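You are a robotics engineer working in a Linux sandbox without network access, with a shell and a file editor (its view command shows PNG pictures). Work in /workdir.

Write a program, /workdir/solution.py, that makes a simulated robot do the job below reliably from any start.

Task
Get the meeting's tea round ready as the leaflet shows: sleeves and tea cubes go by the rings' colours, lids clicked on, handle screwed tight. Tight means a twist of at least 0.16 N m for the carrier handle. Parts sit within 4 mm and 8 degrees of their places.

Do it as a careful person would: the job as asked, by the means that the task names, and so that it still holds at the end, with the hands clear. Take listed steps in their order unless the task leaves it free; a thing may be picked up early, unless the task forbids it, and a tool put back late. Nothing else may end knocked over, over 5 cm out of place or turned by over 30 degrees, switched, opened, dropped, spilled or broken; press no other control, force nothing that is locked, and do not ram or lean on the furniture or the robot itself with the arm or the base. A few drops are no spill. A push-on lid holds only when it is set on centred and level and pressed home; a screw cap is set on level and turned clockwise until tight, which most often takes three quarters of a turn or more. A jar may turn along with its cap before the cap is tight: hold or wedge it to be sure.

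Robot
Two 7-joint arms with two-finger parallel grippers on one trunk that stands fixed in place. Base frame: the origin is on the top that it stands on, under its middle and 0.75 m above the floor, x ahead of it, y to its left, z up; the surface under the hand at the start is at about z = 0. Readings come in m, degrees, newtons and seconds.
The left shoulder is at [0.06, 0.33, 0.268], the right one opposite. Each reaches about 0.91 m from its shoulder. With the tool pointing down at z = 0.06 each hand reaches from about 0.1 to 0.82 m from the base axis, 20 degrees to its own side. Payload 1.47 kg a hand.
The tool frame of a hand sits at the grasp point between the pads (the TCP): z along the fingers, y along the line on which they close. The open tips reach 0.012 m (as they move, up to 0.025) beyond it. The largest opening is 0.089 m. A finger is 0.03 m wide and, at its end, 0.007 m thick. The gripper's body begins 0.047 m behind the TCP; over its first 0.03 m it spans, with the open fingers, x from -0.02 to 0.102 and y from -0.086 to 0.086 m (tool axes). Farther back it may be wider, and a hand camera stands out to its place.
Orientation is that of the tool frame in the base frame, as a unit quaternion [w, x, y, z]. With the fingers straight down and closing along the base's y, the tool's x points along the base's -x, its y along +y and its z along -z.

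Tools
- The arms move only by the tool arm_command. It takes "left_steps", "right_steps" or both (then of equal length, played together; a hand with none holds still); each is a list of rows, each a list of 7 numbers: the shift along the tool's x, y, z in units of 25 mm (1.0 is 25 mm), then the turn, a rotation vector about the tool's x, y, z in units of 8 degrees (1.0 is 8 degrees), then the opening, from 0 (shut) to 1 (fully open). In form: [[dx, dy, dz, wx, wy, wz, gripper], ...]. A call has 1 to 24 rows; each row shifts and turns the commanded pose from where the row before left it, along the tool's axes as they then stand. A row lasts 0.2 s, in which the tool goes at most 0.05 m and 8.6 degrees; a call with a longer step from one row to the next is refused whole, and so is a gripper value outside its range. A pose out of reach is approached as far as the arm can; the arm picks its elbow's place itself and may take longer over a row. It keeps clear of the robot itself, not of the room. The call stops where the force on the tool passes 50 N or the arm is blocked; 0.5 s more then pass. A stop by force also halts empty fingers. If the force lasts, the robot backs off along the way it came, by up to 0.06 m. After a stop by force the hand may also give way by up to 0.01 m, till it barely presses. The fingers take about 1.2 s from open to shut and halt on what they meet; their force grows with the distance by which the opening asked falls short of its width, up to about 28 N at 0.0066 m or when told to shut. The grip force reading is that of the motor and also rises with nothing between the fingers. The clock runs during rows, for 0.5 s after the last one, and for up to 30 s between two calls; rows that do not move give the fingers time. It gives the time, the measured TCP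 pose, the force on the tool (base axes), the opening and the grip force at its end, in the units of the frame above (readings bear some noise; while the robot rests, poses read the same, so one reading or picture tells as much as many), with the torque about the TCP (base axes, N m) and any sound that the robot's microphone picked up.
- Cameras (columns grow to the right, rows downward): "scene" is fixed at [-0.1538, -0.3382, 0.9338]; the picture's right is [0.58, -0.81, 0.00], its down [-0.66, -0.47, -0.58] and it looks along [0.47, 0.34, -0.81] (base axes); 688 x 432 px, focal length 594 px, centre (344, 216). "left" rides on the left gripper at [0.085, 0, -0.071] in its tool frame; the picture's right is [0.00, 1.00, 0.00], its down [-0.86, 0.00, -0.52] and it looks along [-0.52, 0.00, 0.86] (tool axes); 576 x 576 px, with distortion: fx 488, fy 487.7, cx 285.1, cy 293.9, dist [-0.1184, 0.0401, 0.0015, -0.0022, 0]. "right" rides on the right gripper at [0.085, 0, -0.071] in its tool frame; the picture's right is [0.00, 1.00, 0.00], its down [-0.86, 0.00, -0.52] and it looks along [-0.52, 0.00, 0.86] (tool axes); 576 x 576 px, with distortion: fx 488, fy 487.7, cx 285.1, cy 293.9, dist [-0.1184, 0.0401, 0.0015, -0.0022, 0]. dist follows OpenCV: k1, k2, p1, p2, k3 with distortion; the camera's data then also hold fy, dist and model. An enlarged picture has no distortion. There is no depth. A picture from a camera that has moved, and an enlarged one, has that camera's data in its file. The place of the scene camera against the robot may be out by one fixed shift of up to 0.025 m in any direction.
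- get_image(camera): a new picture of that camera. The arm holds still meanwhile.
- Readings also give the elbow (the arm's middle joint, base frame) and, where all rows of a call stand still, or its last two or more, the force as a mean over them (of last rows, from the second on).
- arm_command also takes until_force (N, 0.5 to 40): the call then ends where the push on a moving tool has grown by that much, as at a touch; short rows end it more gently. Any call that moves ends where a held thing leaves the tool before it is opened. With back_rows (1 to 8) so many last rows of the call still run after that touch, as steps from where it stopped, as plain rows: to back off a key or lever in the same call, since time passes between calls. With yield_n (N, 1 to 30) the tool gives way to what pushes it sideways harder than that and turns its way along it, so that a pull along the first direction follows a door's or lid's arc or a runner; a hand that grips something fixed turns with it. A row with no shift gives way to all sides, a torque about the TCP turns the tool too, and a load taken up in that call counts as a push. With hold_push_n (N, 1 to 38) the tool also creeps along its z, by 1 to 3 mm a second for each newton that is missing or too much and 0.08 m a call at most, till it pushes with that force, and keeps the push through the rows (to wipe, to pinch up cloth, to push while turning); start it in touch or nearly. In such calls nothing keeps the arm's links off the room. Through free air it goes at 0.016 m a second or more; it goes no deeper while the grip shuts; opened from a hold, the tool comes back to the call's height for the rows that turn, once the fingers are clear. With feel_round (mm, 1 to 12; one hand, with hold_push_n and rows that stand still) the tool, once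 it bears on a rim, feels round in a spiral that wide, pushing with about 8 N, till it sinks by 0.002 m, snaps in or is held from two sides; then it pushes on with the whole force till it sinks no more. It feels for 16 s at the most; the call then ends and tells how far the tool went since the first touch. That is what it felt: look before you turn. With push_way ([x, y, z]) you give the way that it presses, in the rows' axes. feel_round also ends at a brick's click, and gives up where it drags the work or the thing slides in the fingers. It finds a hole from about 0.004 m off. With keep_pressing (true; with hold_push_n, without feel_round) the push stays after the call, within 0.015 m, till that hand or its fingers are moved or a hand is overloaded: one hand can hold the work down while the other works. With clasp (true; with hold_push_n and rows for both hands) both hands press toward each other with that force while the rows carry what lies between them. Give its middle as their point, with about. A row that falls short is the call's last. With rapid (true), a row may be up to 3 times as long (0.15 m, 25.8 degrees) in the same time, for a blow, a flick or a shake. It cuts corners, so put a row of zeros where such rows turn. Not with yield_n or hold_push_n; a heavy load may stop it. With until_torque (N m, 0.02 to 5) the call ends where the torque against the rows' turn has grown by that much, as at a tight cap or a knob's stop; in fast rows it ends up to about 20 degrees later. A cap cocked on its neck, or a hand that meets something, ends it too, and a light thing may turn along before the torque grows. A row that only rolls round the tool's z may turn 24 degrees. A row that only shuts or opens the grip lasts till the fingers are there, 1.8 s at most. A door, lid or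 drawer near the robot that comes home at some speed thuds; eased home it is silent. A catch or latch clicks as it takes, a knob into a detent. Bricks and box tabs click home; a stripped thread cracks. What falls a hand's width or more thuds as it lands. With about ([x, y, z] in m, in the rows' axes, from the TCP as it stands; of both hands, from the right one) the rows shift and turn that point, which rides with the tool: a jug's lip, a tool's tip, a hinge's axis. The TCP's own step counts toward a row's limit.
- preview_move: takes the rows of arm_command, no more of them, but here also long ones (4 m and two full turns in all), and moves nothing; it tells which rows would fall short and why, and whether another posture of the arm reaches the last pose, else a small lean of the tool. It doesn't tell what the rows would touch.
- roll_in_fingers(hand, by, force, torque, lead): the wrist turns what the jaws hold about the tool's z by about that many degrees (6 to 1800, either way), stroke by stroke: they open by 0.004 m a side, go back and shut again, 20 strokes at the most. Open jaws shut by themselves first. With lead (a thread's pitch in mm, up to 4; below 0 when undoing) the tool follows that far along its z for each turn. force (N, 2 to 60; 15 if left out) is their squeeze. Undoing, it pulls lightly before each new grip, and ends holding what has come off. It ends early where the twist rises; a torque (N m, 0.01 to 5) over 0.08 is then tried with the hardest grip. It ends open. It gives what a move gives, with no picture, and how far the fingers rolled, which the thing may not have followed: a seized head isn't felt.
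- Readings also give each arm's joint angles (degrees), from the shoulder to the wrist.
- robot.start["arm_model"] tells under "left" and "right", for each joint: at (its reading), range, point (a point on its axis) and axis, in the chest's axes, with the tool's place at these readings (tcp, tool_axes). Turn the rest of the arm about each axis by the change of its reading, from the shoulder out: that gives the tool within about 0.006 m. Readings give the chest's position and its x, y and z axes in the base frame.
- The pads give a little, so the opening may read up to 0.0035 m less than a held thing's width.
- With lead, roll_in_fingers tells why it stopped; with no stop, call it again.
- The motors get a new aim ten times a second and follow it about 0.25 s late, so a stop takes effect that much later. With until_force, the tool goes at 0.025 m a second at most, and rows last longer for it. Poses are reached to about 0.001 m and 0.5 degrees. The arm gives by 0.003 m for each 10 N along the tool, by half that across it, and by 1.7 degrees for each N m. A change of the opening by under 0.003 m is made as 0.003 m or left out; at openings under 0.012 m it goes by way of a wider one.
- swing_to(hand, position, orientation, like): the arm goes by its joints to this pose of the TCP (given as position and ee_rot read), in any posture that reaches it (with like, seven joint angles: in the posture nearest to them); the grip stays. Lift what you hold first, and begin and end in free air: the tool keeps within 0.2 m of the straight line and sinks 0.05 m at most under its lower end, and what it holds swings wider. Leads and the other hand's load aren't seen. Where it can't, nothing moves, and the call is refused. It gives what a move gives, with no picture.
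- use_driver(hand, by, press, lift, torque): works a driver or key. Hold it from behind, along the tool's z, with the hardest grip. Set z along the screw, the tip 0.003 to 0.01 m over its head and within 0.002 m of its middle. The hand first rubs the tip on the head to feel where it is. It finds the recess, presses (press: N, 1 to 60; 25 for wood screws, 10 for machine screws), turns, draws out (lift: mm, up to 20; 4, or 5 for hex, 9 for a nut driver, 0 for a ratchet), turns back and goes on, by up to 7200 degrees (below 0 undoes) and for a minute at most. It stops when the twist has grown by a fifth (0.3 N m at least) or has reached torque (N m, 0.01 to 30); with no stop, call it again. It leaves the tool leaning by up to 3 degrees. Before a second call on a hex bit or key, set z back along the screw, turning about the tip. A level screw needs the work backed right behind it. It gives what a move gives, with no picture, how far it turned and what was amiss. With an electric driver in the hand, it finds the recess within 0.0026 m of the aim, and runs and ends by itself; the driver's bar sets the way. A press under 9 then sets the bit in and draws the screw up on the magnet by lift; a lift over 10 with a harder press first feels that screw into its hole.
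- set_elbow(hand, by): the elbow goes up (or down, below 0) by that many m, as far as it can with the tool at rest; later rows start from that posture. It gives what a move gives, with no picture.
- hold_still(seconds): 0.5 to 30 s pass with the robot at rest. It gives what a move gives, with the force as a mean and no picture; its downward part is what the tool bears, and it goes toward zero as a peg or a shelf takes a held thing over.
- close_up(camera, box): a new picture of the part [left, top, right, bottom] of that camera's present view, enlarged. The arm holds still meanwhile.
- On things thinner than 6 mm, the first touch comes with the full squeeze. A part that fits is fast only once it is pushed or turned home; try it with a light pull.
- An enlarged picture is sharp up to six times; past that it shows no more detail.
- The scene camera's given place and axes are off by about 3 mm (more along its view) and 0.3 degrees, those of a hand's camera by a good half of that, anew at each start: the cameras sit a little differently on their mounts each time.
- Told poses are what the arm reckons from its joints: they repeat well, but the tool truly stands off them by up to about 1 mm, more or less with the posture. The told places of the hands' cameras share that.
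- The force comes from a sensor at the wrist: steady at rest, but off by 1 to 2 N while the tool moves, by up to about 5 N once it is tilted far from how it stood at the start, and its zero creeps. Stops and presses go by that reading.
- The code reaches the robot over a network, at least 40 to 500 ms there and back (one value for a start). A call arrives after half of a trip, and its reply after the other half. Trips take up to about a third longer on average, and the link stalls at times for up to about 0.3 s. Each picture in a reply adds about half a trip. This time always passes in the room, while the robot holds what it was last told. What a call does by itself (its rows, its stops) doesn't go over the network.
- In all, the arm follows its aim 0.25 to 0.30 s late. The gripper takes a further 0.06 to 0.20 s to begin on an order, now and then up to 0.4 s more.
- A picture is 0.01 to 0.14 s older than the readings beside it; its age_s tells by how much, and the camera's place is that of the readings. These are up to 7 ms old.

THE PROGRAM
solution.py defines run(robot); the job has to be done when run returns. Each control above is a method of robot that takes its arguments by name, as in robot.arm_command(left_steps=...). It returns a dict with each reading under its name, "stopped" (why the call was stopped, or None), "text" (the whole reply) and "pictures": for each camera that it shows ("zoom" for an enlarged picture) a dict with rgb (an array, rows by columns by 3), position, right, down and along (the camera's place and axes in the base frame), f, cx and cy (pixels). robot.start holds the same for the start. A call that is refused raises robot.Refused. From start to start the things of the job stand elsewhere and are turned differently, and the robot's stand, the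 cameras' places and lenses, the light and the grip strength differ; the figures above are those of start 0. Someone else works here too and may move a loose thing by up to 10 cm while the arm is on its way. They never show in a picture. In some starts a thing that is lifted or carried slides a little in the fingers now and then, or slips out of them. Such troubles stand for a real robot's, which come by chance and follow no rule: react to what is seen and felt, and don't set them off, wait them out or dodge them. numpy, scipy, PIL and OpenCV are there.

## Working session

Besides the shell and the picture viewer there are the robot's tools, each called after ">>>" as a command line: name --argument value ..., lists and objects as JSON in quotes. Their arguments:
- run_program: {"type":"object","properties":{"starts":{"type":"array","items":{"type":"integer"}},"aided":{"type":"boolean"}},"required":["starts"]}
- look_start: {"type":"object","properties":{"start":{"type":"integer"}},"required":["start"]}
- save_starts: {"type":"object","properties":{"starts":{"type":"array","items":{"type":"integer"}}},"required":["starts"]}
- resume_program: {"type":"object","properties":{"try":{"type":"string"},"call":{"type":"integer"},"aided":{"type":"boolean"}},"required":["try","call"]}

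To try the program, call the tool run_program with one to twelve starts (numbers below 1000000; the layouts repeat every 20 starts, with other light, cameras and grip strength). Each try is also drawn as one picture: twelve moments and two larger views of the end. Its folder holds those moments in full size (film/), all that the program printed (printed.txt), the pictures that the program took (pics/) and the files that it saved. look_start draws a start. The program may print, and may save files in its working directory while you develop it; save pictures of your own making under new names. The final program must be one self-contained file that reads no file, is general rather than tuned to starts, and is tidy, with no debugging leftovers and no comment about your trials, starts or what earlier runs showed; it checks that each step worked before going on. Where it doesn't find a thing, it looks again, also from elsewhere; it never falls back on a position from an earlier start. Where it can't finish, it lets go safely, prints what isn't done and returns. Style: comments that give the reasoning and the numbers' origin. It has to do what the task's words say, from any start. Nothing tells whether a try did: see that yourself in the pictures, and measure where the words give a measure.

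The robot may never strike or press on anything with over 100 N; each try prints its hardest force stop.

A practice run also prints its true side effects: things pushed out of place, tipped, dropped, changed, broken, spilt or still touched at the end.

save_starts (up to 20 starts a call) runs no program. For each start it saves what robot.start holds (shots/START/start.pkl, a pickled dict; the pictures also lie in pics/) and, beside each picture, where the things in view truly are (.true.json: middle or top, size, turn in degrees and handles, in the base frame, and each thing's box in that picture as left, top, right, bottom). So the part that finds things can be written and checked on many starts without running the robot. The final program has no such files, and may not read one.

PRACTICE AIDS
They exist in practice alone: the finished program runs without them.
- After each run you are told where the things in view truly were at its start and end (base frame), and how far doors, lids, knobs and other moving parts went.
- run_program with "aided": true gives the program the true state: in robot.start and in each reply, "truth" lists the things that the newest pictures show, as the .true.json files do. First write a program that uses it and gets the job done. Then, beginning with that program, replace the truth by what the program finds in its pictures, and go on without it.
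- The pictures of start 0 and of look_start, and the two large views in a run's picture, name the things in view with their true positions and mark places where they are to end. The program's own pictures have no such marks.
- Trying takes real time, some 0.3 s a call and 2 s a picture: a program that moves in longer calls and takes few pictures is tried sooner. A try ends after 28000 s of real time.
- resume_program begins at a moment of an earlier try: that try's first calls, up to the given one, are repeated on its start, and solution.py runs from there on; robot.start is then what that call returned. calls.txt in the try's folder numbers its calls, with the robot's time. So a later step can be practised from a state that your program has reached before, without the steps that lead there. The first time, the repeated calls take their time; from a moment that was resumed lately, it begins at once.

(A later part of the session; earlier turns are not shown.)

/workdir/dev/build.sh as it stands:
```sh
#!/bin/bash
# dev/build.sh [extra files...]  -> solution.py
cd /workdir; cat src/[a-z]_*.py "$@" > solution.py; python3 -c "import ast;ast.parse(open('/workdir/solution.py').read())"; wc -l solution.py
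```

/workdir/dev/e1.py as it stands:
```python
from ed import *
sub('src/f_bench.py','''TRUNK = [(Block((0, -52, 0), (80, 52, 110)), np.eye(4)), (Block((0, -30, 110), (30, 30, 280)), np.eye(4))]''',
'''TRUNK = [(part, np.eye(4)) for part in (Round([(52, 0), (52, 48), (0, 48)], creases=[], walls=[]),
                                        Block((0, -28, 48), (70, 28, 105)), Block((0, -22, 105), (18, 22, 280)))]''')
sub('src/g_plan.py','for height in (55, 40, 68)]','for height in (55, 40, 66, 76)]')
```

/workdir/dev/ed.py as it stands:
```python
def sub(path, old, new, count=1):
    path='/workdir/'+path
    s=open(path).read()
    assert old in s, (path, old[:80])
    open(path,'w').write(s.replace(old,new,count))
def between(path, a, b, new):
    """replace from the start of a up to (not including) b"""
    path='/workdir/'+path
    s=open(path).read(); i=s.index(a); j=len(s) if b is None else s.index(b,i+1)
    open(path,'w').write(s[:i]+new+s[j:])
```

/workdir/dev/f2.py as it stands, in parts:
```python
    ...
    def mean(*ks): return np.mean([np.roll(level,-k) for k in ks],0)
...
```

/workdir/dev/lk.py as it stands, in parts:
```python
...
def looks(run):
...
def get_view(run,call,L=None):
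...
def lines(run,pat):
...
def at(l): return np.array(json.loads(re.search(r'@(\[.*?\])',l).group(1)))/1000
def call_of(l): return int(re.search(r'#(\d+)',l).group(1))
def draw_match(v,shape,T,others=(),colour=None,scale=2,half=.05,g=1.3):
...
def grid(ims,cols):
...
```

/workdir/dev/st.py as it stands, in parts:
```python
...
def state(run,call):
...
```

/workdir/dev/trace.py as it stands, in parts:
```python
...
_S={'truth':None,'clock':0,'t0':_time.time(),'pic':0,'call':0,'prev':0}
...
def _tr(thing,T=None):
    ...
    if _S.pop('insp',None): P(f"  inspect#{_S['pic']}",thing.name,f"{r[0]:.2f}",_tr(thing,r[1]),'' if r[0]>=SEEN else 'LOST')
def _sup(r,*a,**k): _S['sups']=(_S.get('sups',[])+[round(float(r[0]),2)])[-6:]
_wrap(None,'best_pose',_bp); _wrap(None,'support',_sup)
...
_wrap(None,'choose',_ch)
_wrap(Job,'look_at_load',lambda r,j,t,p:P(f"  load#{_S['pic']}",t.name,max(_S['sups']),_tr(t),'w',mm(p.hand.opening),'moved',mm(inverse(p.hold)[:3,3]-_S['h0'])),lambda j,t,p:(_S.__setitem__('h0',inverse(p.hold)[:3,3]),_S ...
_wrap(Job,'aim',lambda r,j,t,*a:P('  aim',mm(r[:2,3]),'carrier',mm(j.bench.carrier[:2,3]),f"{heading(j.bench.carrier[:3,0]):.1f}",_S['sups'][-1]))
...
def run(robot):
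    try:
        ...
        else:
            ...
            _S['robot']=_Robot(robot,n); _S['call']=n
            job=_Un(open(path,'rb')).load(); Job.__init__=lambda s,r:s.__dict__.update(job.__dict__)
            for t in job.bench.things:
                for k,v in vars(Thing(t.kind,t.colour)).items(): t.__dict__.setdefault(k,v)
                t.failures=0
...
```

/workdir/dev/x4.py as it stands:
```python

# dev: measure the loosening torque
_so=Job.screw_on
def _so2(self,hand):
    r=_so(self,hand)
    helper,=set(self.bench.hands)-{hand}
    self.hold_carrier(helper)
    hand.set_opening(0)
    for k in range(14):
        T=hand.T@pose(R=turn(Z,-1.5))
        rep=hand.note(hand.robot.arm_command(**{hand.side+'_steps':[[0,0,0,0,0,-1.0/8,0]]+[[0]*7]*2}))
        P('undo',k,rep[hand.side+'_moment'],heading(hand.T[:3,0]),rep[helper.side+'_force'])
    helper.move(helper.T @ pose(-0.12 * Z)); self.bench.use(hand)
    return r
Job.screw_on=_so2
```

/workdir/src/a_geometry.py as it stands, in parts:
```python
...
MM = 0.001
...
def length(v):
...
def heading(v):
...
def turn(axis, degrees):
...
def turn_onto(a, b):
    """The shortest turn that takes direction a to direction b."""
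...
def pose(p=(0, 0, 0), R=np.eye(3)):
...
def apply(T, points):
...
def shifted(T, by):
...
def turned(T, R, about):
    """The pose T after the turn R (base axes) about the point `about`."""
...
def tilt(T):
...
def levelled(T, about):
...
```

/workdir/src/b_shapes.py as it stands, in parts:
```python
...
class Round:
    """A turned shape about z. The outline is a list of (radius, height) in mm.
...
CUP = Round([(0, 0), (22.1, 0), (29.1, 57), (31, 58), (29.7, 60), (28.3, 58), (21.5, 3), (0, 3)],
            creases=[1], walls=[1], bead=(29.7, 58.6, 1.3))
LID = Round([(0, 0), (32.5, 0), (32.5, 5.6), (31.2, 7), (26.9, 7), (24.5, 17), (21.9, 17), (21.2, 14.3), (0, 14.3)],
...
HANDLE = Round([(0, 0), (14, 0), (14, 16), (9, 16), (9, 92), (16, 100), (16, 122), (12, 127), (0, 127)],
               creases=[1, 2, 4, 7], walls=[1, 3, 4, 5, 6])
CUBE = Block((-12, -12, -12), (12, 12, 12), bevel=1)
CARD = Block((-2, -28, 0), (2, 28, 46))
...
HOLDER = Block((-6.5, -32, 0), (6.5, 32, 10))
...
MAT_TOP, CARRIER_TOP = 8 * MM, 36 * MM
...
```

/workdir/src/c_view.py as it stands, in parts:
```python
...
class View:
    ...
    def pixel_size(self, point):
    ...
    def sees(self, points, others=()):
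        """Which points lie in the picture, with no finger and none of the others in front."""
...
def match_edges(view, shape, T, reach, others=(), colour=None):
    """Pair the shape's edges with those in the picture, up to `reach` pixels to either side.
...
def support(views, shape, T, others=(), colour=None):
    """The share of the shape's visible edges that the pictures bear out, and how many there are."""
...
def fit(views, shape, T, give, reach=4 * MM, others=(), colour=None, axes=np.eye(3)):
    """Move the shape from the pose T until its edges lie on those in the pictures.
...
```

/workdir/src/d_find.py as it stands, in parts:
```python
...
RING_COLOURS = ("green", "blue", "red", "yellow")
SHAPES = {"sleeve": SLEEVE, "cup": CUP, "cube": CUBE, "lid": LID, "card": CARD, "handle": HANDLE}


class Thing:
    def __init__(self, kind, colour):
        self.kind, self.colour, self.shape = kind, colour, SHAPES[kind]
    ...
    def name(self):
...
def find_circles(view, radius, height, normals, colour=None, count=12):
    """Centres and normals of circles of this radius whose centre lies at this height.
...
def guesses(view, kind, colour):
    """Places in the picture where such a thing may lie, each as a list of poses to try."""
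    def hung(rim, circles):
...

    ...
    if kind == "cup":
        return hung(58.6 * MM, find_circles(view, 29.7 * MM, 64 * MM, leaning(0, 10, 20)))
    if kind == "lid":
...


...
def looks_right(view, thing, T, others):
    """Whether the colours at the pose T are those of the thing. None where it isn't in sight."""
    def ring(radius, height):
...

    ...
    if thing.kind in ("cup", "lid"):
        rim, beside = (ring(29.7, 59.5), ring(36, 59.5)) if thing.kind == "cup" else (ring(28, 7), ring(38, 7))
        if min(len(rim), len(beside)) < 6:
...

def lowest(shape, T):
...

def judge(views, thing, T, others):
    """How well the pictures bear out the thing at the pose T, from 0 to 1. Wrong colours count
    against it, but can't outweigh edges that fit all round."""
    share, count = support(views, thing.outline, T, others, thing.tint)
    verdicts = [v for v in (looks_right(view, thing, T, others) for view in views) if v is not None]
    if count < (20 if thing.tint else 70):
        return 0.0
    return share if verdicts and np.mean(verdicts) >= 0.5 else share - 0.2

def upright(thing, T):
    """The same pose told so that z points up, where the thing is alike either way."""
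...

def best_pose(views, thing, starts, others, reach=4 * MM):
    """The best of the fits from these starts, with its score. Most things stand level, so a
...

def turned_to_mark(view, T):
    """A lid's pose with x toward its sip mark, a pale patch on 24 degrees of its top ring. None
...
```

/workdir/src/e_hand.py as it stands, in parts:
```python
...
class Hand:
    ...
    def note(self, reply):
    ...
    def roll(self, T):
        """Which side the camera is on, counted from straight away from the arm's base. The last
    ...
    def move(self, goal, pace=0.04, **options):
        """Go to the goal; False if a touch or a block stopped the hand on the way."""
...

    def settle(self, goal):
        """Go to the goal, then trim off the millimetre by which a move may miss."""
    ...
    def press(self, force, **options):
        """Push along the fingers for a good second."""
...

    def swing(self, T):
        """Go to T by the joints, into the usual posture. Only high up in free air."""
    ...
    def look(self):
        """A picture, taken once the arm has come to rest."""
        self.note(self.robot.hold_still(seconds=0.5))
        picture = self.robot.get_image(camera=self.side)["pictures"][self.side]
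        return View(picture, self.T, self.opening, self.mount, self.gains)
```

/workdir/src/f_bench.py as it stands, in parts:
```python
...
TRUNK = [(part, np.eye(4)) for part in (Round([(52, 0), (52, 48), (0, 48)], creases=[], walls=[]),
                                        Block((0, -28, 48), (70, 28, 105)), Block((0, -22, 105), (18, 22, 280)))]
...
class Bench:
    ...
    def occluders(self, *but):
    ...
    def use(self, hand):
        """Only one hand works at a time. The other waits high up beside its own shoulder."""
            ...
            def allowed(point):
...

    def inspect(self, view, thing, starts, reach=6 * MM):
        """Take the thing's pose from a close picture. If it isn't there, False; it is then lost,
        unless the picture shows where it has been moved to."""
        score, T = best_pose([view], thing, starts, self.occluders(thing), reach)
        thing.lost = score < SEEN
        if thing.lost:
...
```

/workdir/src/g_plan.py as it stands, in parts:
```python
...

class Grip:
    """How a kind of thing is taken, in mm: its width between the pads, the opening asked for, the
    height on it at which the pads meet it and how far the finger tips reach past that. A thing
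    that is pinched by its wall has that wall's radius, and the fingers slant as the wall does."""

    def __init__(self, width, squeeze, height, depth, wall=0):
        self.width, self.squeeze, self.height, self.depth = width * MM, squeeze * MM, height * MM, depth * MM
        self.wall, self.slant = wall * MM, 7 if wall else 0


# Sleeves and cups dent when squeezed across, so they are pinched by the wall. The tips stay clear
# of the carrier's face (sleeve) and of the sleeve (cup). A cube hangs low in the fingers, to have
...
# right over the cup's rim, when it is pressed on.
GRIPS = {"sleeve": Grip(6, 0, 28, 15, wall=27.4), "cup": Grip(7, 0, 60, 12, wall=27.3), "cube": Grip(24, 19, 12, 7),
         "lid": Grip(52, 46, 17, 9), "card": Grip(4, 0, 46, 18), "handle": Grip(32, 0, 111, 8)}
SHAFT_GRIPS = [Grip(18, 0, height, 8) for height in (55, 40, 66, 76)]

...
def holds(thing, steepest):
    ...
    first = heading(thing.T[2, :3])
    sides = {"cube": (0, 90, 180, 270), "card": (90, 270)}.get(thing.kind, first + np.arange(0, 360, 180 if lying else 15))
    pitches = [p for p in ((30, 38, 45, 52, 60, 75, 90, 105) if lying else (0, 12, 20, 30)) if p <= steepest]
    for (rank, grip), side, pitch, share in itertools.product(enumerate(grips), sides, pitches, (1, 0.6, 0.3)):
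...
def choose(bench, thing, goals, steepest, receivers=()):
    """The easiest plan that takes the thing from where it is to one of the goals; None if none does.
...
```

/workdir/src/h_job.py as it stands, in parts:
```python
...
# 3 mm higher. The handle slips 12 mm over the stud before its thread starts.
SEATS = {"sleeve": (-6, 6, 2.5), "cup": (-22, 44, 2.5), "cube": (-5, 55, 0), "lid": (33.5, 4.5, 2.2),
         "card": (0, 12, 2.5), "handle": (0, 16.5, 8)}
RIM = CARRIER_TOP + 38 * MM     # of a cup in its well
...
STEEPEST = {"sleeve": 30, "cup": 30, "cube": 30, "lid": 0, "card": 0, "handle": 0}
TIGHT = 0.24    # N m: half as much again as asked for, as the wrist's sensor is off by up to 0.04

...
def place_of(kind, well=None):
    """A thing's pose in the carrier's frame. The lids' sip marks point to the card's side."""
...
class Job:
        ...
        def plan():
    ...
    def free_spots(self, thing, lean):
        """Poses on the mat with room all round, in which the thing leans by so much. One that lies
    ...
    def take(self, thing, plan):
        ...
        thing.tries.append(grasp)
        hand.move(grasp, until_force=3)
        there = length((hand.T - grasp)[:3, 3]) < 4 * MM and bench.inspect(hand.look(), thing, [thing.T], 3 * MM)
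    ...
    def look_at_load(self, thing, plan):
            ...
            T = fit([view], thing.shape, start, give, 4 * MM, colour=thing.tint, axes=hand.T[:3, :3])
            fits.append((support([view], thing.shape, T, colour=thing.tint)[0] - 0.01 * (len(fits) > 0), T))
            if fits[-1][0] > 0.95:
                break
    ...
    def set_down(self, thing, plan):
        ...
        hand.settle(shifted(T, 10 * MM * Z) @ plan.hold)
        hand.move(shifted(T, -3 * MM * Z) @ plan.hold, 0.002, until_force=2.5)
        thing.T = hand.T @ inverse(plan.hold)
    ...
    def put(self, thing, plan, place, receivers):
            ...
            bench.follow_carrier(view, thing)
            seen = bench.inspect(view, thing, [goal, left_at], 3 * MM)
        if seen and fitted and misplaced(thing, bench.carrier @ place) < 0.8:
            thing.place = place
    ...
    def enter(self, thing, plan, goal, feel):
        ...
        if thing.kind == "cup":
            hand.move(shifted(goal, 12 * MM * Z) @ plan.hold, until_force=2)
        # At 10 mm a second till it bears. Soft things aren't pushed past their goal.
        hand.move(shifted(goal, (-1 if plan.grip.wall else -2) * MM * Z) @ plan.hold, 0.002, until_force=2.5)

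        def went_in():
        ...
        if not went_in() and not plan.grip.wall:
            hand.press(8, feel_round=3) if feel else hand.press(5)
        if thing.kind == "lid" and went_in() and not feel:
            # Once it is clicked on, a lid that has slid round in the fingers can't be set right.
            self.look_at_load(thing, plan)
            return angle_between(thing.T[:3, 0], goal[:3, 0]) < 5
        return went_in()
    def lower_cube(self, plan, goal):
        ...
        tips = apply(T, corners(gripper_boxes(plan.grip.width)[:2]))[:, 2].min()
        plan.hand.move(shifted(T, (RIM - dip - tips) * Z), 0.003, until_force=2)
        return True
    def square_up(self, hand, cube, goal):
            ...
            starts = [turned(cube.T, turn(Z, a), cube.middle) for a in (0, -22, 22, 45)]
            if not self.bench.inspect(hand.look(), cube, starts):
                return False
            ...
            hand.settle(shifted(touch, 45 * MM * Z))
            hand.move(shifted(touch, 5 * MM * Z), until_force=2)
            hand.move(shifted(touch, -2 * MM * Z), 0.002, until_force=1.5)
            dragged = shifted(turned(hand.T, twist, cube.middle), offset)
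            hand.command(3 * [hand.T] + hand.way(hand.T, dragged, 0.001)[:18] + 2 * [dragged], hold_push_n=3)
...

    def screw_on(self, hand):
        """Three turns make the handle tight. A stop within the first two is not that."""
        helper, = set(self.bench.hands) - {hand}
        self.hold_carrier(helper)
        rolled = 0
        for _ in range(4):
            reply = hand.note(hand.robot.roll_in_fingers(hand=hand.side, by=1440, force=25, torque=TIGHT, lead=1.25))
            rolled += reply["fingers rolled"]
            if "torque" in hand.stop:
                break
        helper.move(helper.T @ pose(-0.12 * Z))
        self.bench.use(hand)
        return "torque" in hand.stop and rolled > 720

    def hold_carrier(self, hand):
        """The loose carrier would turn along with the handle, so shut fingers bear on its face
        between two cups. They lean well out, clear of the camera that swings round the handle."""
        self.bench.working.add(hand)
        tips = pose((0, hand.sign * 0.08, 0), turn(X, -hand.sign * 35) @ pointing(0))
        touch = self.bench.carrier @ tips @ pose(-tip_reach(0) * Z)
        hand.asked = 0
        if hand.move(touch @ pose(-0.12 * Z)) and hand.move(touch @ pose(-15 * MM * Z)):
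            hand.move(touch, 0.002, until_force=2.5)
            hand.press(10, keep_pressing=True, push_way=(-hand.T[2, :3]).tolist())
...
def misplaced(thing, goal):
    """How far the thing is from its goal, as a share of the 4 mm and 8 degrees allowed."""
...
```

```bash
cd /workdir; cp -r src dev/src_020; cat > dev/e2.py <<'E'
from ed import *
# ---- finding
between('src/d_find.py','def judge(','def upright(','''def judge(views, thing, T, others):
    """How well the pictures' edges bear out the thing at the pose T, from 0 to 1."""
    share, count = support(views, thing.outline, T, others, thing.tint)
    return share if count >= (20 if thing.tint else 70) else 0.0


''')
between('src/d_find.py','def best_pose(','def turned_to_mark(','''def resting(thing, T):
    """The nearest pose in which the thing would rest on a level floor."""
    up = T[2, :3]
    side = X * np.sign(up[0]) if thing.kind == "card" else turn(Z, heading(up)) @ X
    ups = [np.cos(a) * Z + np.sin(a) * side for a in np.radians(RESTS[thing.kind])]
    return turned(T, turn_onto(T[:3, :3] @ max(ups, key=up.dot), Z), apply(T, thing.shape.middle))


def best_pose(views, thing, starts, others, reach=4 * MM, floors=(0, MAT_TOP)):
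    """The best of the fits from these starts, with its score. A picture tells tilt and distance
    poorly, so a pose in which the thing rests squarely on one of the floors wins a near tie."""
    def rough(T):
        clear = np.hstack([match_edges(v, thing.outline, T, reach / v.pixel_size(T[:3, 3]), colour=thing.tint)[3]
                           for v in views])
        return clear.sum() / max(len(clear), 40)

    def fitted(T, sink, rock):
        T = upright(thing, fit(views, thing.outline, T, (20, 20, sink, rock, rock, 30), reach, others, thing.tint))
        return judge(views, thing, T, others), T

    starts = sorted(starts, key=rough)[-6:] if len(starts) > 30 else starts
    score, T = max((fitted(T, 4, 15) for T in starts), key=lambda f: f[0])
    square = resting(thing, T)
    sight = apply(square, thing.shape.middle) - views[0].eye
    drop = min(np.array(floors) - lowest(thing.shape, square), key=abs)
    square_score, square = fitted(shifted(square, sight * drop / sight[2]), 0.2, 0.1)
    return (square_score, square) if square_score > score - 0.04 else (score, T)


def search(views, thing, others, allowed):
    """The poses of all such things that the pictures show where `allowed` says, the surest first."""
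    def weighed(views, starts, reach):
        """Wrong colours count against a fit, but can't outweigh edges that fit all round."""
        score, T = best_pose(views, thing, starts, others, reach)
        verdicts = [v for v in (looks_right(view, thing, T, others) for view in views) if v is not None]
        return score - 0.2 * (not verdicts or np.mean(verdicts) < 0.5), T

    found, tried = [], []
    for view in views:
        for starts in guesses(view, thing.kind, thing.colour):
            middle = np.mean([apply(T, thing.shape.middle) for T in starts], 0)
            if not allowed(middle) or any(length(middle - sure) < 20 * MM for sure in tried):
                continue
            score, T = weighed([view], starts, 4 * MM)
            showing = [v for v in views if v.sees(apply(T, thing.shape.middle)[None], others)[0]]
            if score > 0.35 and showing:
                score, T = weighed(showing, [T], 3 * MM)
                if score > 0.5 and -6 * MM < lowest(thing.shape, T) < MAT_TOP + 6 * MM:
                    found.append((score, T))
                    tried += [apply(T, thing.shape.middle)] * int(score > 0.8)
    kept = []
    for score, T in sorted(found, key=lambda f: -f[0]):
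        if all(length(apply(T, thing.shape.middle) - apply(other, thing.shape.middle)) > 35 * MM for _, other in kept):
            kept.append((score, T))
    return kept


''')
sub('src/d_find.py','''"card": CARD, "handle": HANDLE}
''','''"card": CARD, "handle": HANDLE}
# How far a thing's axis leans when it rests: standing, lying on its flank, or upside down.
RESTS = {"sleeve": (0, 83, 180), "cup": (0, 81.4, 180), "cube": (0,), "lid": (0, 180), "card": (0, 90),
         "handle": (0, 89)}
''')
E
cd dev; python3 e2.py; cd ..; cat > dev/g4.py <<'E'
# offline: re-fit the inspects of traced runs; free vs resting pose against the truth
exec(open('/workdir/dev/st.py').read())
NAME={'sleeve':'sleeve','cup':'small tea cup','cube':'cube','lid':'lid','card':'card','handle':'handle'}
import collections
out=collections.defaultdict(list)
for run in sys.argv[1:]:
    L=looks(run); S=sorted(int(f[:-4]) for f in os.listdir(f'/workdir/runs/{run}/states'))
    for l in lines(run,'inspect#.*err.*tt0'):
        if 'LOST' in l: continue
        c=call_of(l); name=re.search(r'#\d+ ([a-z ]+) [\d.]+ @',l)[1]; kind=name.split()[-1]
        j=state(run,max(s for s in S if s<c)); b=j.bench; m=at(l)
        tr=m-np.array(json.loads(re.search(r'err(\[.*?\])',l)[1]))/1000
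        th=min((t for t in b.things if t.name==name and t.place is None),key=lambda t:length(t.middle-m) if t.T is not None else 9)
        v,_=get_view(run,c,L); others=b.occluders(th)
        inc=length((m-b.carrier[:3,3])[:2])<.11
        if inc: T=b.carrier@place_of(kind); T=shifted(T,m-apply(T,th.shape.middle)); floors=(lowest(th.shape,b.carrier@place_of(kind)),)
        else: T=levelled(th.T,th.middle); T=shifted(T,m-apply(T,th.shape.middle)); floors=(0,MAT_TOP)
        _f=fit; rec=[]
        _j=judge
        def judge(*a): r=_j(*a); rec.append((r,a[2])); return r
        best_pose([v],th,[T],others,4*MM,floors); judge=_j
        (s0,T0),(s1,T1)=rec
        out[kind,inc].append([s0,s1,*(1000*np.abs(apply(T0,th.shape.middle)-tr)),*(1000*np.abs(apply(T1,th.shape.middle)-tr))])
for k,r in sorted(out.items()):
    r=np.array(r); print(k,len(r),f"free {r[:,0].mean():.2f} min {r[:,0].min():.2f} rest {r[:,1].mean():.2f} min {r[:,1].min():.2f} worstdiff {np.sort(r[:,1]-r[:,0])[:3].round(2)}",'maxerr',r[:,2:5].max(0).round(1),r[:,5:].max(0).round(1))
E
python3 dev/g4.py 020_start22 020_start26 020_start29 020_start35 020_start36
```

```text
('card', False) 10 free 0.94 min 0.83 rest 0.92 min 0.76 worstdiff [-0.07 -0.04 -0.03] maxerr [2.  4.4 4.7] [1.8 7.  8.1]
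('card', True) 4 free 1.00 min 1.00 rest 1.00 min 1.00 worstdiff [0. 0. 0.] maxerr [1.3 2.1 3.1] [1.1 1.3 0.3]
('cube', False) 36 free 1.00 min 0.92 rest 1.00 min 0.95 worstdiff [-0.02 -0.02 -0.02] maxerr [2.  2.4 1.2] [1.5 2.4 0.5]
('cube', True) 24 free 1.00 min 0.95 rest 1.00 min 0.97 worstdiff [-0.01  0.    0.  ] maxerr [1.7 1.6 1.2] [1.3 1.5 0.5]
('cup', False) 38 free 0.82 min 0.70 rest 0.81 min 0.71 worstdiff [-0.11 -0.07 -0.07] maxerr [1.6 1.7 2.9] [1.4 1.8 0.6]
('cup', True) 20 free 0.91 min 0.82 rest 0.83 min 0.76 worstdiff [-0.17 -0.17 -0.15] maxerr [1.7 1.4 1.7] [1.5 1.4 0.5]
('lid', False) 18 free 0.94 min 0.90 rest 0.94 min 0.90 worstdiff [-0.03 -0.01 -0.01] maxerr [0.7 1.2 1.9] [0.7 1.  1. ]
('lid', True) 17 free 0.93 min 0.89 rest 0.93 min 0.89 worstdiff [-0.03 -0.03 -0.02] maxerr [1.6 1.4 2.1] [1.6 1.4 0.5]
('sleeve', False) 40 free 0.99 min 0.96 rest 0.99 min 0.95 worstdiff [-0.03 -0.02 -0.01] maxerr [1.3 1.9 1.3] [1.4 1.9 0.7]
('sleeve', True) 20 free 0.97 min 0.94 rest 0.97 min 0.95 worstdiff [-0.01 -0.01 -0.01] maxerr [1.4 2.  1. ] [1.5 2.2 0.6]
```

```bash
cd /workdir; cat > dev/g5.py <<'E'
exec(open('/workdir/dev/st.py').read())
D=[]
for run in ('020_start22','020_start26','020_start29','020_start35','020_start36'):
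    L=looks(run); S=sorted(int(f[:-4]) for f in os.listdir(f'/workdir/runs/{run}/states'))
    for l in lines(run,'inspect#\\d+ cup.*err.*tt0')[::2]+lines(run,'inspect#\\d+ cup.*,4[345]\\] .*err.*tt0')[::2]:
        c=call_of(l); j=state(run,max(s for s in S if s<c)); b=j.bench; m=at(l)
        th=min((t for t in b.things if t.name=='cup' and t.place is None),key=lambda t:length(t.middle-m))
        inc=length((m-b.carrier[:3,3])[:2])<.11; tz=m[2]-json.loads(re.search(r'err(\[.*?\])',l)[1])[2]/1000
        D.append((get_view(run,c,L)[0],b.occluders(th),pose([m[0],m[1],.014 if inc else .008*(tz>.034)]),inc))
ims=[]
def ev(bead,foot=22.1,top=29.1):
    C=Round([(0, 0), (foot, 0), (top, 57), (31, 58), (29.7, 60), (28.3, 58), (21.5, 3), (0, 3)],creases=[1], walls=[1], bead=bead)
    r=[]
    for v,o,T,inc in D:
        T=fit([v],C,T,(20,20,.2,.1,.1,30),3*MM,o); r.append((inc,support([v],C,T,o)[0]))
        if len(ims)<6 and len(r)%5==1: ims.append(draw_match(v,C,T,o,scale=3,half=.04))
    r=np.array(r); return np.round([r[r[:,0]==k,1].mean() for k in (0,1)],3)
print(len(D),ev((29.7,58.6,1.3))); grid(ims,3)
for b in [(29.7,58.6,1.1),(29.7,58.6,1.5),(29.9,58.6,1.3),(29.9,58.6,1.1),(30.1,58.6,1.1),(29.5,58.6,1.3),(29.7,59,1.1),(29.9,59,1.1),(30,59,1.0)]: print(b,ev(b))
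E
python3 dev/g5.py
```

```text
39 [0.815 0.831]
(29.7, 58.6, 1.1) [0.89  0.922]
(29.7, 58.6, 1.5) [0.696 0.652]
(29.9, 58.6, 1.3) [0.813 0.915]
(29.9, 58.6, 1.1) [0.914 0.978]
(30.1, 58.6, 1.1) [0.889 0.965]
(29.5, 58.6, 1.3) [0.764 0.718]
(29.7, 59, 1.1) [0.901 0.959]
(29.9, 59, 1.1) [0.911 0.98 ]
(30, 59, 1.0) [0.905 0.93 ]
```

View /workdir/dev/v.png

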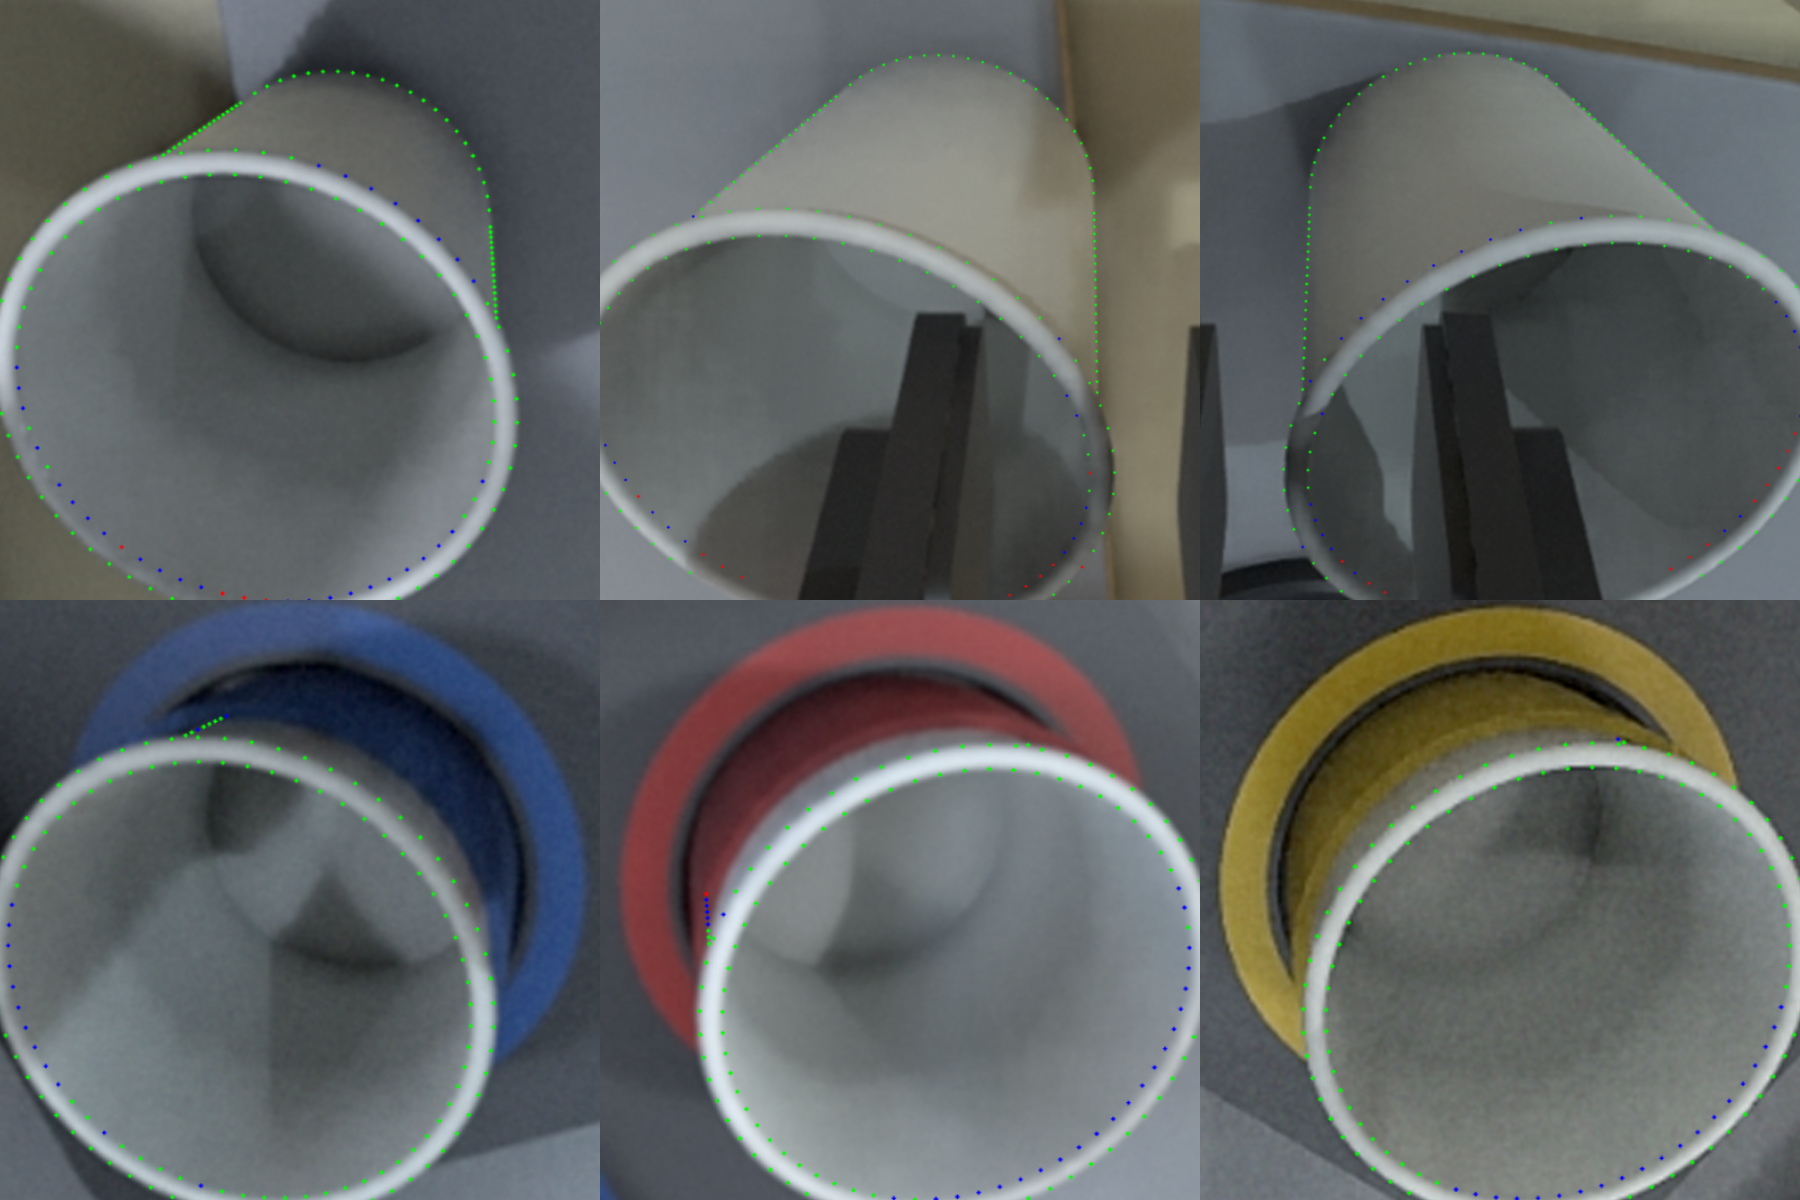

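```bash
cd /workdir; cat > dev/e3.py <<'E'
from ed import *
sub('src/b_shapes.py','bead=(29.7, 58.6, 1.3)','bead=(29.9, 58.85, 1.1)')
sub('src/b_shapes.py','(31, 58), (29.7, 60), (28.3, 58)','(31, 58.5), (29.9, 60), (28.5, 58)')
sub('src/d_find.py','hung(58.6 * MM, find_circles(view, 29.7 * MM,','hung(CUP.bead[1], find_circles(view, CUP.bead[0],')
sub('src/d_find.py','ring(29.7, 59.5)','ring(29.9, 59.5)')
sub('src/d_find.py','''    drop = min(np.array(floors) - lowest(thing.shape, square), key=abs)
''','''    # A card stands only in its holder, on the mat, or in the slot.
    floors = floors[-1:] if thing.kind == "card" and tilt(square) < 45 else floors
    drop = min(np.array(floors) - lowest(thing.shape, square), key=abs)
''')
# ---- hand
sub('src/e_hand.py','''    def settle(self, goal):''','''    def feel(self, goal, force, pace=0.002):
        """Go toward the goal till the hand touches something, by default at 10 mm a second. The
        force reads up to 2 N off while it moves, so a touch has to stop it twice at one place."""
        stopped_at = np.full(3, np.inf)
        for _ in range(6):
            if self.move(goal, pace, until_force=force) or length(self.T[:3, 3] - stopped_at) < 1.5 * MM:
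                return
            stopped_at, pace = self.T[:3, 3], min(pace, 0.002)

    def settle(self, goal):''')
sub('src/e_hand.py','''    def swing(self, T):''','''    def screw(self, by, torque=None):
        """Roll what the jaws hold down an M8 thread, or up it; gives the degrees rolled."""
        limit = {} if torque is None else {"torque": torque}
        self.gripping = False
        try:
            reply = self.robot.roll_in_fingers(hand=self.side, by=by, force=25, lead=1.25 * np.sign(by), **limit)
            return abs(self.note(reply)["fingers rolled"])
        except self.robot.Refused:
            self.rest_a_moment()
            return 0

    def rest_a_moment(self):
        self.note(self.robot.hold_still(seconds=0.5))

    def swing(self, T):''')
sub('src/e_hand.py','''        self.note(self.robot.hold_still(seconds=0.5))
        picture''','''        self.rest_a_moment()
        picture''')
# ---- grips
between('src/g_plan.py','class Grip:','# Sleeves and cups dent','''class Grip:
    """How a kind of thing is taken, in mm: its width between the pads, the opening asked for, the
    height on it at which the pads meet it and how far the finger tips reach past that. A thing
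    that is pinched by its wall has that wall's radius, and the slant that it takes between the pads."""

    def __init__(self, width, squeeze, height, depth, wall=0, slant=0):
        self.width, self.squeeze, self.height, self.depth = width * MM, squeeze * MM, height * MM, depth * MM
        self.wall, self.slant = wall * MM, slant


''')
between('src/g_plan.py','GRIPS = {','SHAFT_GRIPS','''GRIPS = {"sleeve": Grip(6, 0, 28, 15, wall=27.4, slant=7), "cup": Grip(7, 0, 60, 12, wall=27.3, slant=10.5),
         "cube": Grip(24, 19, 12, 7), "lid": Grip(52, 46, 17, 9), "card": Grip(4, 0, 46, 18),
         "handle": Grip(32, 0, 111, 8)}
''')
sub('src/g_plan.py','''    sides = {"cube": (0, 90, 180, 270), "card": (90, 270)}.get(thing.kind, first + np.arange(0, 360, 180 if lying else 15))
''','''    around = np.add.outer((0, 180), (0, -12, 12, -22, 22)).ravel() if lying else np.arange(0, 360, 15)
    sides = {"cube": (0, 90, 180, 270), "card": (90, 270)}.get(thing.kind, first + around)
''')
# ---- job
sub('src/h_job.py','hand.move(grasp, until_force=3)','hand.feel(grasp, 3, pace=0.04)')
sub('src/h_job.py','- 0.01 * (len(fits) > 0)','- 0.04 * (len(fits) > 0)')
sub('src/h_job.py','if fits[-1][0] > 0.95:','if fits[-1][0] > 0.93:')
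sub('src/h_job.py','hand.move(shifted(T, -3 * MM * Z) @ plan.hold, 0.002, until_force=2.5)','hand.feel(shifted(T, -3 * MM * Z) @ plan.hold, 2.5)')
sub('src/h_job.py','''            hand.move(shifted(goal, 12 * MM * Z) @ plan.hold, until_force=2)
        # At 10 mm a second till it bears. Soft things aren't pushed past their goal.
        hand.move(shifted(goal, (-1 if plan.grip.wall else -2) * MM * Z) @ plan.hold, 0.002, until_force=2.5)
''','''            hand.feel(shifted(goal, 12 * MM * Z) @ plan.hold, 2, pace=0.04)
        # Soft things are hardly pushed past their goal.
        hand.feel(shifted(goal, (-1 if plan.grip.wall else -2) * MM * Z) @ plan.hold, 2.5)
''')
sub('src/h_job.py','''            hand.press(8, feel_round=3) if feel else hand.press(5)
''','''            hand.press(5)
            # The slot leaves the card only 0.4 mm a side.
            if not went_in() and (feel or thing.kind == "card"):
                hand.press(8, feel_round=3)
''')
sub('src/h_job.py','plan.hand.move(shifted(T, (RIM - dip - tips) * Z), 0.003, until_force=2)','plan.hand.feel(shifted(T, (RIM - dip - tips) * Z), 2, pace=0.003)')
sub('src/h_job.py','''            hand.move(shifted(touch, 5 * MM * Z), until_force=2)
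            hand.move(shifted(touch, -2 * MM * Z), 0.002, until_force=1.5)
''','''            hand.feel(shifted(touch, 5 * MM * Z), 2, pace=0.04)
            hand.feel(shifted(touch, -2 * MM * Z), 1.5)
''')
sub('src/h_job.py','hand.move(touch, 0.002, until_force=2.5)','hand.feel(touch, 2.5)')
sub('src/h_job.py','"cup": (-22, 44, 2.5)','"cup": (-22, 44, 5)')
sub('src/h_job.py','"sleeve": (-6, 6, 2.5)','"sleeve": (-6, 6, 3)')
sub('src/h_job.py','"card": (0, 12, 2.5)','"card": (0, 12, 3)')
between('src/h_job.py','    def screw_on(','    def hold_carrier(','''    def screw_on(self, hand):
        """Run the handle down till it bears, which takes three turns, then tighten it. One that
        binds within two turns is cocked, and is undone again."""
        rolled = 0
        for _ in range(6):
            rolled += hand.screw(360, SNUG)
            if hand.stop:
                break
        if not hand.stop or rolled < 720:
            hand.screw(-rolled - 180)
            return False
        helper, = set(self.bench.hands) - {hand}
        self.hold_carrier(helper)
        for _ in range(4):
            hand.screw(120, TIGHT)
            if "torque" in hand.stop:
                break
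        helper.move(helper.T @ pose(-0.12 * Z))
        self.bench.use(hand)
        return "torque" in hand.stop

''')
sub('src/h_job.py','''TIGHT = 0.24 ''','''SNUG = 0.07     # N m: more than the free thread takes, and too little to turn the carrier
TIGHT = 0.24 ''')
sub('src/f_bench.py','''    def inspect(self, view, thing, starts, reach=6 * MM):''','''    def inspect(self, view, thing, starts, reach=6 * MM, floors=(0, MAT_TOP)):''')
sub('src/f_bench.py','''best_pose([view], thing, starts, self.occluders(thing), reach)
        thing.lost = score''','''best_pose([view], thing, starts, self.occluders(thing), reach, floors)
        thing.lost = score''')
sub('src/h_job.py','''seen = bench.inspect(view, thing, [goal, left_at], 3 * MM)''','''seen = bench.inspect(view, thing, [goal, left_at], 3 * MM, [lowest(thing.shape, goal)])''')
sub('src/h_job.py','''if not self.bench.inspect(hand.look(), cube, starts):''','''if not self.bench.inspect(hand.look(), cube, starts, floors=[lowest(CUBE, goal)]):''')
sub('src/h_job.py','''        if seen and fitted and misplaced(thing, bench.carrier @ place) < 0.8:''','''        # What has clicked or been screwed tight is held in its place, and is not taken off again.
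        if fitted and (thing.kind in ("lid", "handle") or seen and misplaced(thing, bench.carrier @ place) < 0.8):
            thing.lost = False''')
E
cd dev; python3 e3.py; cd ..; dev/build.sh dev/trace.py dev/x4.py; python3 dev/names.py 2>&1 | tail -3; echo /workdir/runs/020_start36/states/521.pkl > dev/resume.txt
cat > dev/g6.py <<'E'
exec(open('/workdir/dev/st.py').read())
j=state('020_start36',521); b=j.bench; h=[t for t in b.things if t.kind=='handle'][0]
b.fixtures=TRUNK+b.fixtures[2:]
t=time.time(); p=choose(b,h,j.free_spots(h,0),60); print(p,time.time()-t)
t=time.time(); p=choose(b,h,j.free_spots(h,tilt(h.T)),105); print(p,time.time()-t)
T=h.T@p.hold; print(p.hand.side,p.grip.height,T,p.hand.roll(T))
E
python3 dev/g6.py
```

```text
1848 solution.py
unused ['_json']
unused methods ['persistent_id', 'persistent_load']
long lines [916, 1067, 1144, 1160, 1304, 1328, 1743, 1748, 1760, 1763, 1764, 1775, 1781, 1791, 1793, 1794, 1795, 1796, 1800, 1833]
None 0.6856749057769775
<__main__.Plan object at 0x7f3fc516ef90> 2.989603042602539
right 0.055 [[ 0.1136  0.9197 -0.3757  0.0788]
 [ 0.993  -0.1179  0.0115 -0.0926]
 [-0.0337 -0.3744 -0.9267  0.0328]
 [ 0.      0.      0.      1.    ]] -2.3723191458578583
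```

```bash
cd /workdir; cat > dev/e4.py <<'E'
from ed import *
sub('dev/trace.py','''            for t in job.bench.things:
                for k,v''','''            job.bench.fixtures=TRUNK+[f for f in job.bench.fixtures if f[0] is HOLDER or f[0].size>.4]
            for k,v in getattr(Bench,'_new',{}).items(): job.bench.__dict__.setdefault(k,v)
            for t in job.bench.things:
                for k,v''')
sub('dev/trace.py',"""t.name,max(_S['sups']),_tr(t)""","""t.name,_S['sups'][0],max(_S['sups']),_tr(t)""")
sub('dev/trace.py',"[round(float(r[0]),2)])[-6:]","[round(float(r[0]),2)])[-12:]")
E
cd dev; python3 e4.py; cd ..; dev/build.sh dev/trace.py dev/x4.py
```

```text
1850 solution.py
```

>>> resume_program --try "020_start36" --call 521 --aided true

```text
start 36: the program ran to its end; ended at 1030 s after 108 calls; force stops 0; side effects: none; picture: runs/021_start36/film.png
truly, at the start (base frame, m): green cup sleeve middle [0.357, 0.11, 0.022], turned -90.0 degrees; small tea cup middle [0.452, 0.205, 0.038], turned -90.0 degrees; green tea cube middle [0.217, -0.294, 0.02], turned 153.0 degrees; red cup sleeve middle [0.466, -0.261, 0.022], turned 90.0 degrees; small tea cup middle [0.341, -0.321, 0.038], turned 55.0 degrees; red tea cube middle [0.294, 0.104, 0.02], turned -79.0 degrees; yellow cup sleeve middle [0.372, -0.192, 0.022], turned 85.0 degrees; small tea cup middle [0.223, 0.276, 0.038], turned -26.0 degrees; yellow tea cube middle [0.222, 0.144, 0.02], turned 78.0 degrees; blue cup sleeve middle [0.438, 0.126, 0.022], turned -170.0 degrees; small tea cup middle [0.181, -0.202, 0.036], turned 82.0 degrees; blue tea cube middle [0.273, -0.249, 0.02], turned 60.0 degrees; room card middle [0.222, 0.0, 0.031], turned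 -90.0 degrees; cup lid middle [0.461, 0.353, 0.016], turned 63.0 degrees; cup lid middle [0.452, -0.4, 0.017], turned -90.0 degrees; cup lid middle [0.351, 0.36, 0.015], turned 169.0 degrees
truly, at the end (base frame, m): green cup sleeve middle [0.431, -0.004, 0.044], turned -104.0 degrees; small tea cup middle [0.431, -0.004, 0.044], turned -103.0 degrees; red cup sleeve middle [0.431, -0.1, 0.044], turned 119.0 degrees; yellow cup sleeve middle [0.335, -0.004, 0.044], turned 98.0 degrees; small tea cup middle [0.335, -0.004, 0.044], turned -34.0 degrees; blue cup sleeve middle [0.334, -0.099, 0.044], turned -170.0 degrees; room card middle [0.282, -0.051, 0.059], turned -90.0 degrees; cup lid middle [0.431, -0.004, 0.078], turned -90.0 degrees; cup lid middle [0.431, -0.1, 0.078], turned -90.0 degrees; cup lid middle [0.335, -0.004, 0.078], turned -89.0 degrees; cup lid middle [0.335, -0.099, 0.078], turned -89.0 degrees; carrier handle middle [0.382, -0.052, 0.1], turned 135.0 degrees; wireless charging pad middle [0.36, -0.675, 0.005], turned -90.0 degrees; tea towel middle [0.446, 0.665, 0.003], its own corners [[0.32, 0.765, 0.001], [0.319, 0.759, 0.003], [0.327, 0.76, 0.004], [0.33, 0.763, 0.007]], 26% lying open; charging pad cord middle [0.5, -0.757, 0.002]
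```

```bash
cd /workdir; cat runs/021_start36/trace.txt | cut -c1-220
```

```text
   0 take handle call 521 real1067
   0 plan handle NONE cpu0.0 
   0 plan handle NONE cpu0.5 
 728 plan handle right lean22/22 roll-2/-2 open32 goal[476, -309] cpu2.5 
 736   inspect#528 handle 0.94 @[70,-101,15] t89 
 736 plan handle NONE cpu0.0 
 736 plan handle NONE cpu0.6 
 736 plan handle right lean22/22 roll-3/-2 open32 goal[476, -309] cpu2.1 
 745   inspect#533 handle 0.96 @[70,-101,15] t89 
 756   load#539 handle 0.97 0.97 @[411,-309,39] t88 w 17.7 moved [-0.7, 0.1, -0.2]
 768   inspect#549 handle 0.92 @[412,-308,23] t89 
 768 take handle call 549 real1131
 768 plan handle NONE cpu0.0 
 768 plan handle right lean37/52 roll-4/-5 open32 goal[272, -309] cpu3.1 
 775   inspect#553 handle 0.88 @[412,-308,23] t89 
 781   inspect#556 handle 0.95 @[412,-309,23] t89 
 789   load#562 handle 0.98 0.98 @[271,-309,86] t0 w 17.9 moved [-0.3, 0.0, 1.0]
 798   inspect#570 handle 0.94 @[271,-309,72] t0 
 798 take handle call 570 real1177
 798 plan handle right lean0/0 roll18/12 open46 goal[380, -50] cpu0.1 
 804   inspect#575 handle 0.84 @[271,-309,71] t0 
 808   inspect#578 handle 0.94 @[271,-309,71] t0 
 816   load#584 handle 0.96 0.96 @[379,-50,126] t1 w 31.7 moved [0.3, -1.1, 0.3]
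 816   aim [380.1, -49.8] carrier [380.1, -49.8] 0.2 0.86
 823   enter True 3.7 at [380.7, -49.8] F [0.0, 0.4, 1.2] stop
 856    #589 roll_in_fingers by=360 force=25 lead=1.25 torque=0.07 |  fingers rolled=360.0 strokes=5 [382.4, -50.9, 166.8] w 47.6 F [-0.4, 0.7, 0.8] M 0.03
 888    #590 roll_in_fingers by=360 force=25 lead=1.25 torque=0.07 |  fingers rolled=360.0 strokes=3 [382.5, -50.8, 165.8] w 47.6 F [-0.3, 0.2, 0.8] M 0.03
 956    #591 roll_in_fingers by=360 force=25 lead=1.25 torque=0.07 | the twist at the wrist rose to the torque asked for fingers rolled=329.0 strokes=8 [381.7, -50.8, 165.5] w 47.6 F [-0.5, 0.2, 0.8] M 0.02
 966    #596  hold_push_n=10 keep_pressing=True |  [379.8, 46.4, 58.8] w 0.0 F [-4.4, 2.3, 10.5] M 0.0
 979    #597 roll_in_fingers by=120 force=25 lead=1.25 torque=0.24 | the twist at the wrist rose to the torque asked for fingers rolled=2.0 strokes=2 [381.8, -50.9, 165.7] w 47.6 F [-0.2, 0.3, 0.7] M 0.03
 995    #605  hold_push_n=10 keep_pressing=True |  [380.1, 46.7, 58.6] w 0.0 F [-3.8, 2.1, 11.1] M -0.02
 998 undo 0 [-0.02, -0.06, -0.24] -174.04543980524093 [-3.5, 1.9, 11.0]
 999 undo 1 [-0.03, -0.06, -0.22] -173.00875887681283 [-3.5, 2.1, 11.1]
1000 undo 2 [-0.03, -0.04, -0.22] -171.97981726202204 [-3.7, 2.1, 11.3]
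1002 undo 3 [-0.04, -0.05, -0.2] -170.94313498594224 [-3.6, 2.0, 11.0]
1003 undo 4 [-0.01, -0.07, -0.2] -169.90585770202765 [-3.8, 2.2, 11.4]
1004 undo 5 [-0.01, -0.07, -0.17] -168.8681549927837 [-3.7, 2.3, 11.5]
1006 undo 6 [-0.05, -0.04, -0.17] -168.18400910063647 [-3.5, 2.0, 11.1]
1007 undo 7 [-0.02, -0.09, -0.16] -167.14605123437752 [-3.5, 2.1, 11.0]
1008 undo 8 [-0.02, -0.07, -0.14] -165.75354449695752 [-3.5, 2.1, 11.1]
1009 undo 9 [-0.02, -0.04, -0.13] -164.9424147113584 [-3.5, 2.0, 11.0]
1010 undo 10 [-0.03, -0.1, -0.13] -163.6779338136873 [-3.5, 2.0, 11.0]
1012 undo 11 [-0.04, -0.05, -0.08] -162.86985705647476 [-3.5, 2.0, 11.1]
1013 undo 12 [0.01, -0.09, -0.09] -161.94664879382927 [-3.3, 2.0, 11.0]
1014 undo 13 [-0.04, -0.06, -0.09] -161.0050431178274 [-3.4, 2.0, 11.0]
1023   inspect#627 handle 0.93 @[382,-52,100] t0 
1023   => handle OK 0.04
1030 END real2152 cpu13 mem128
```

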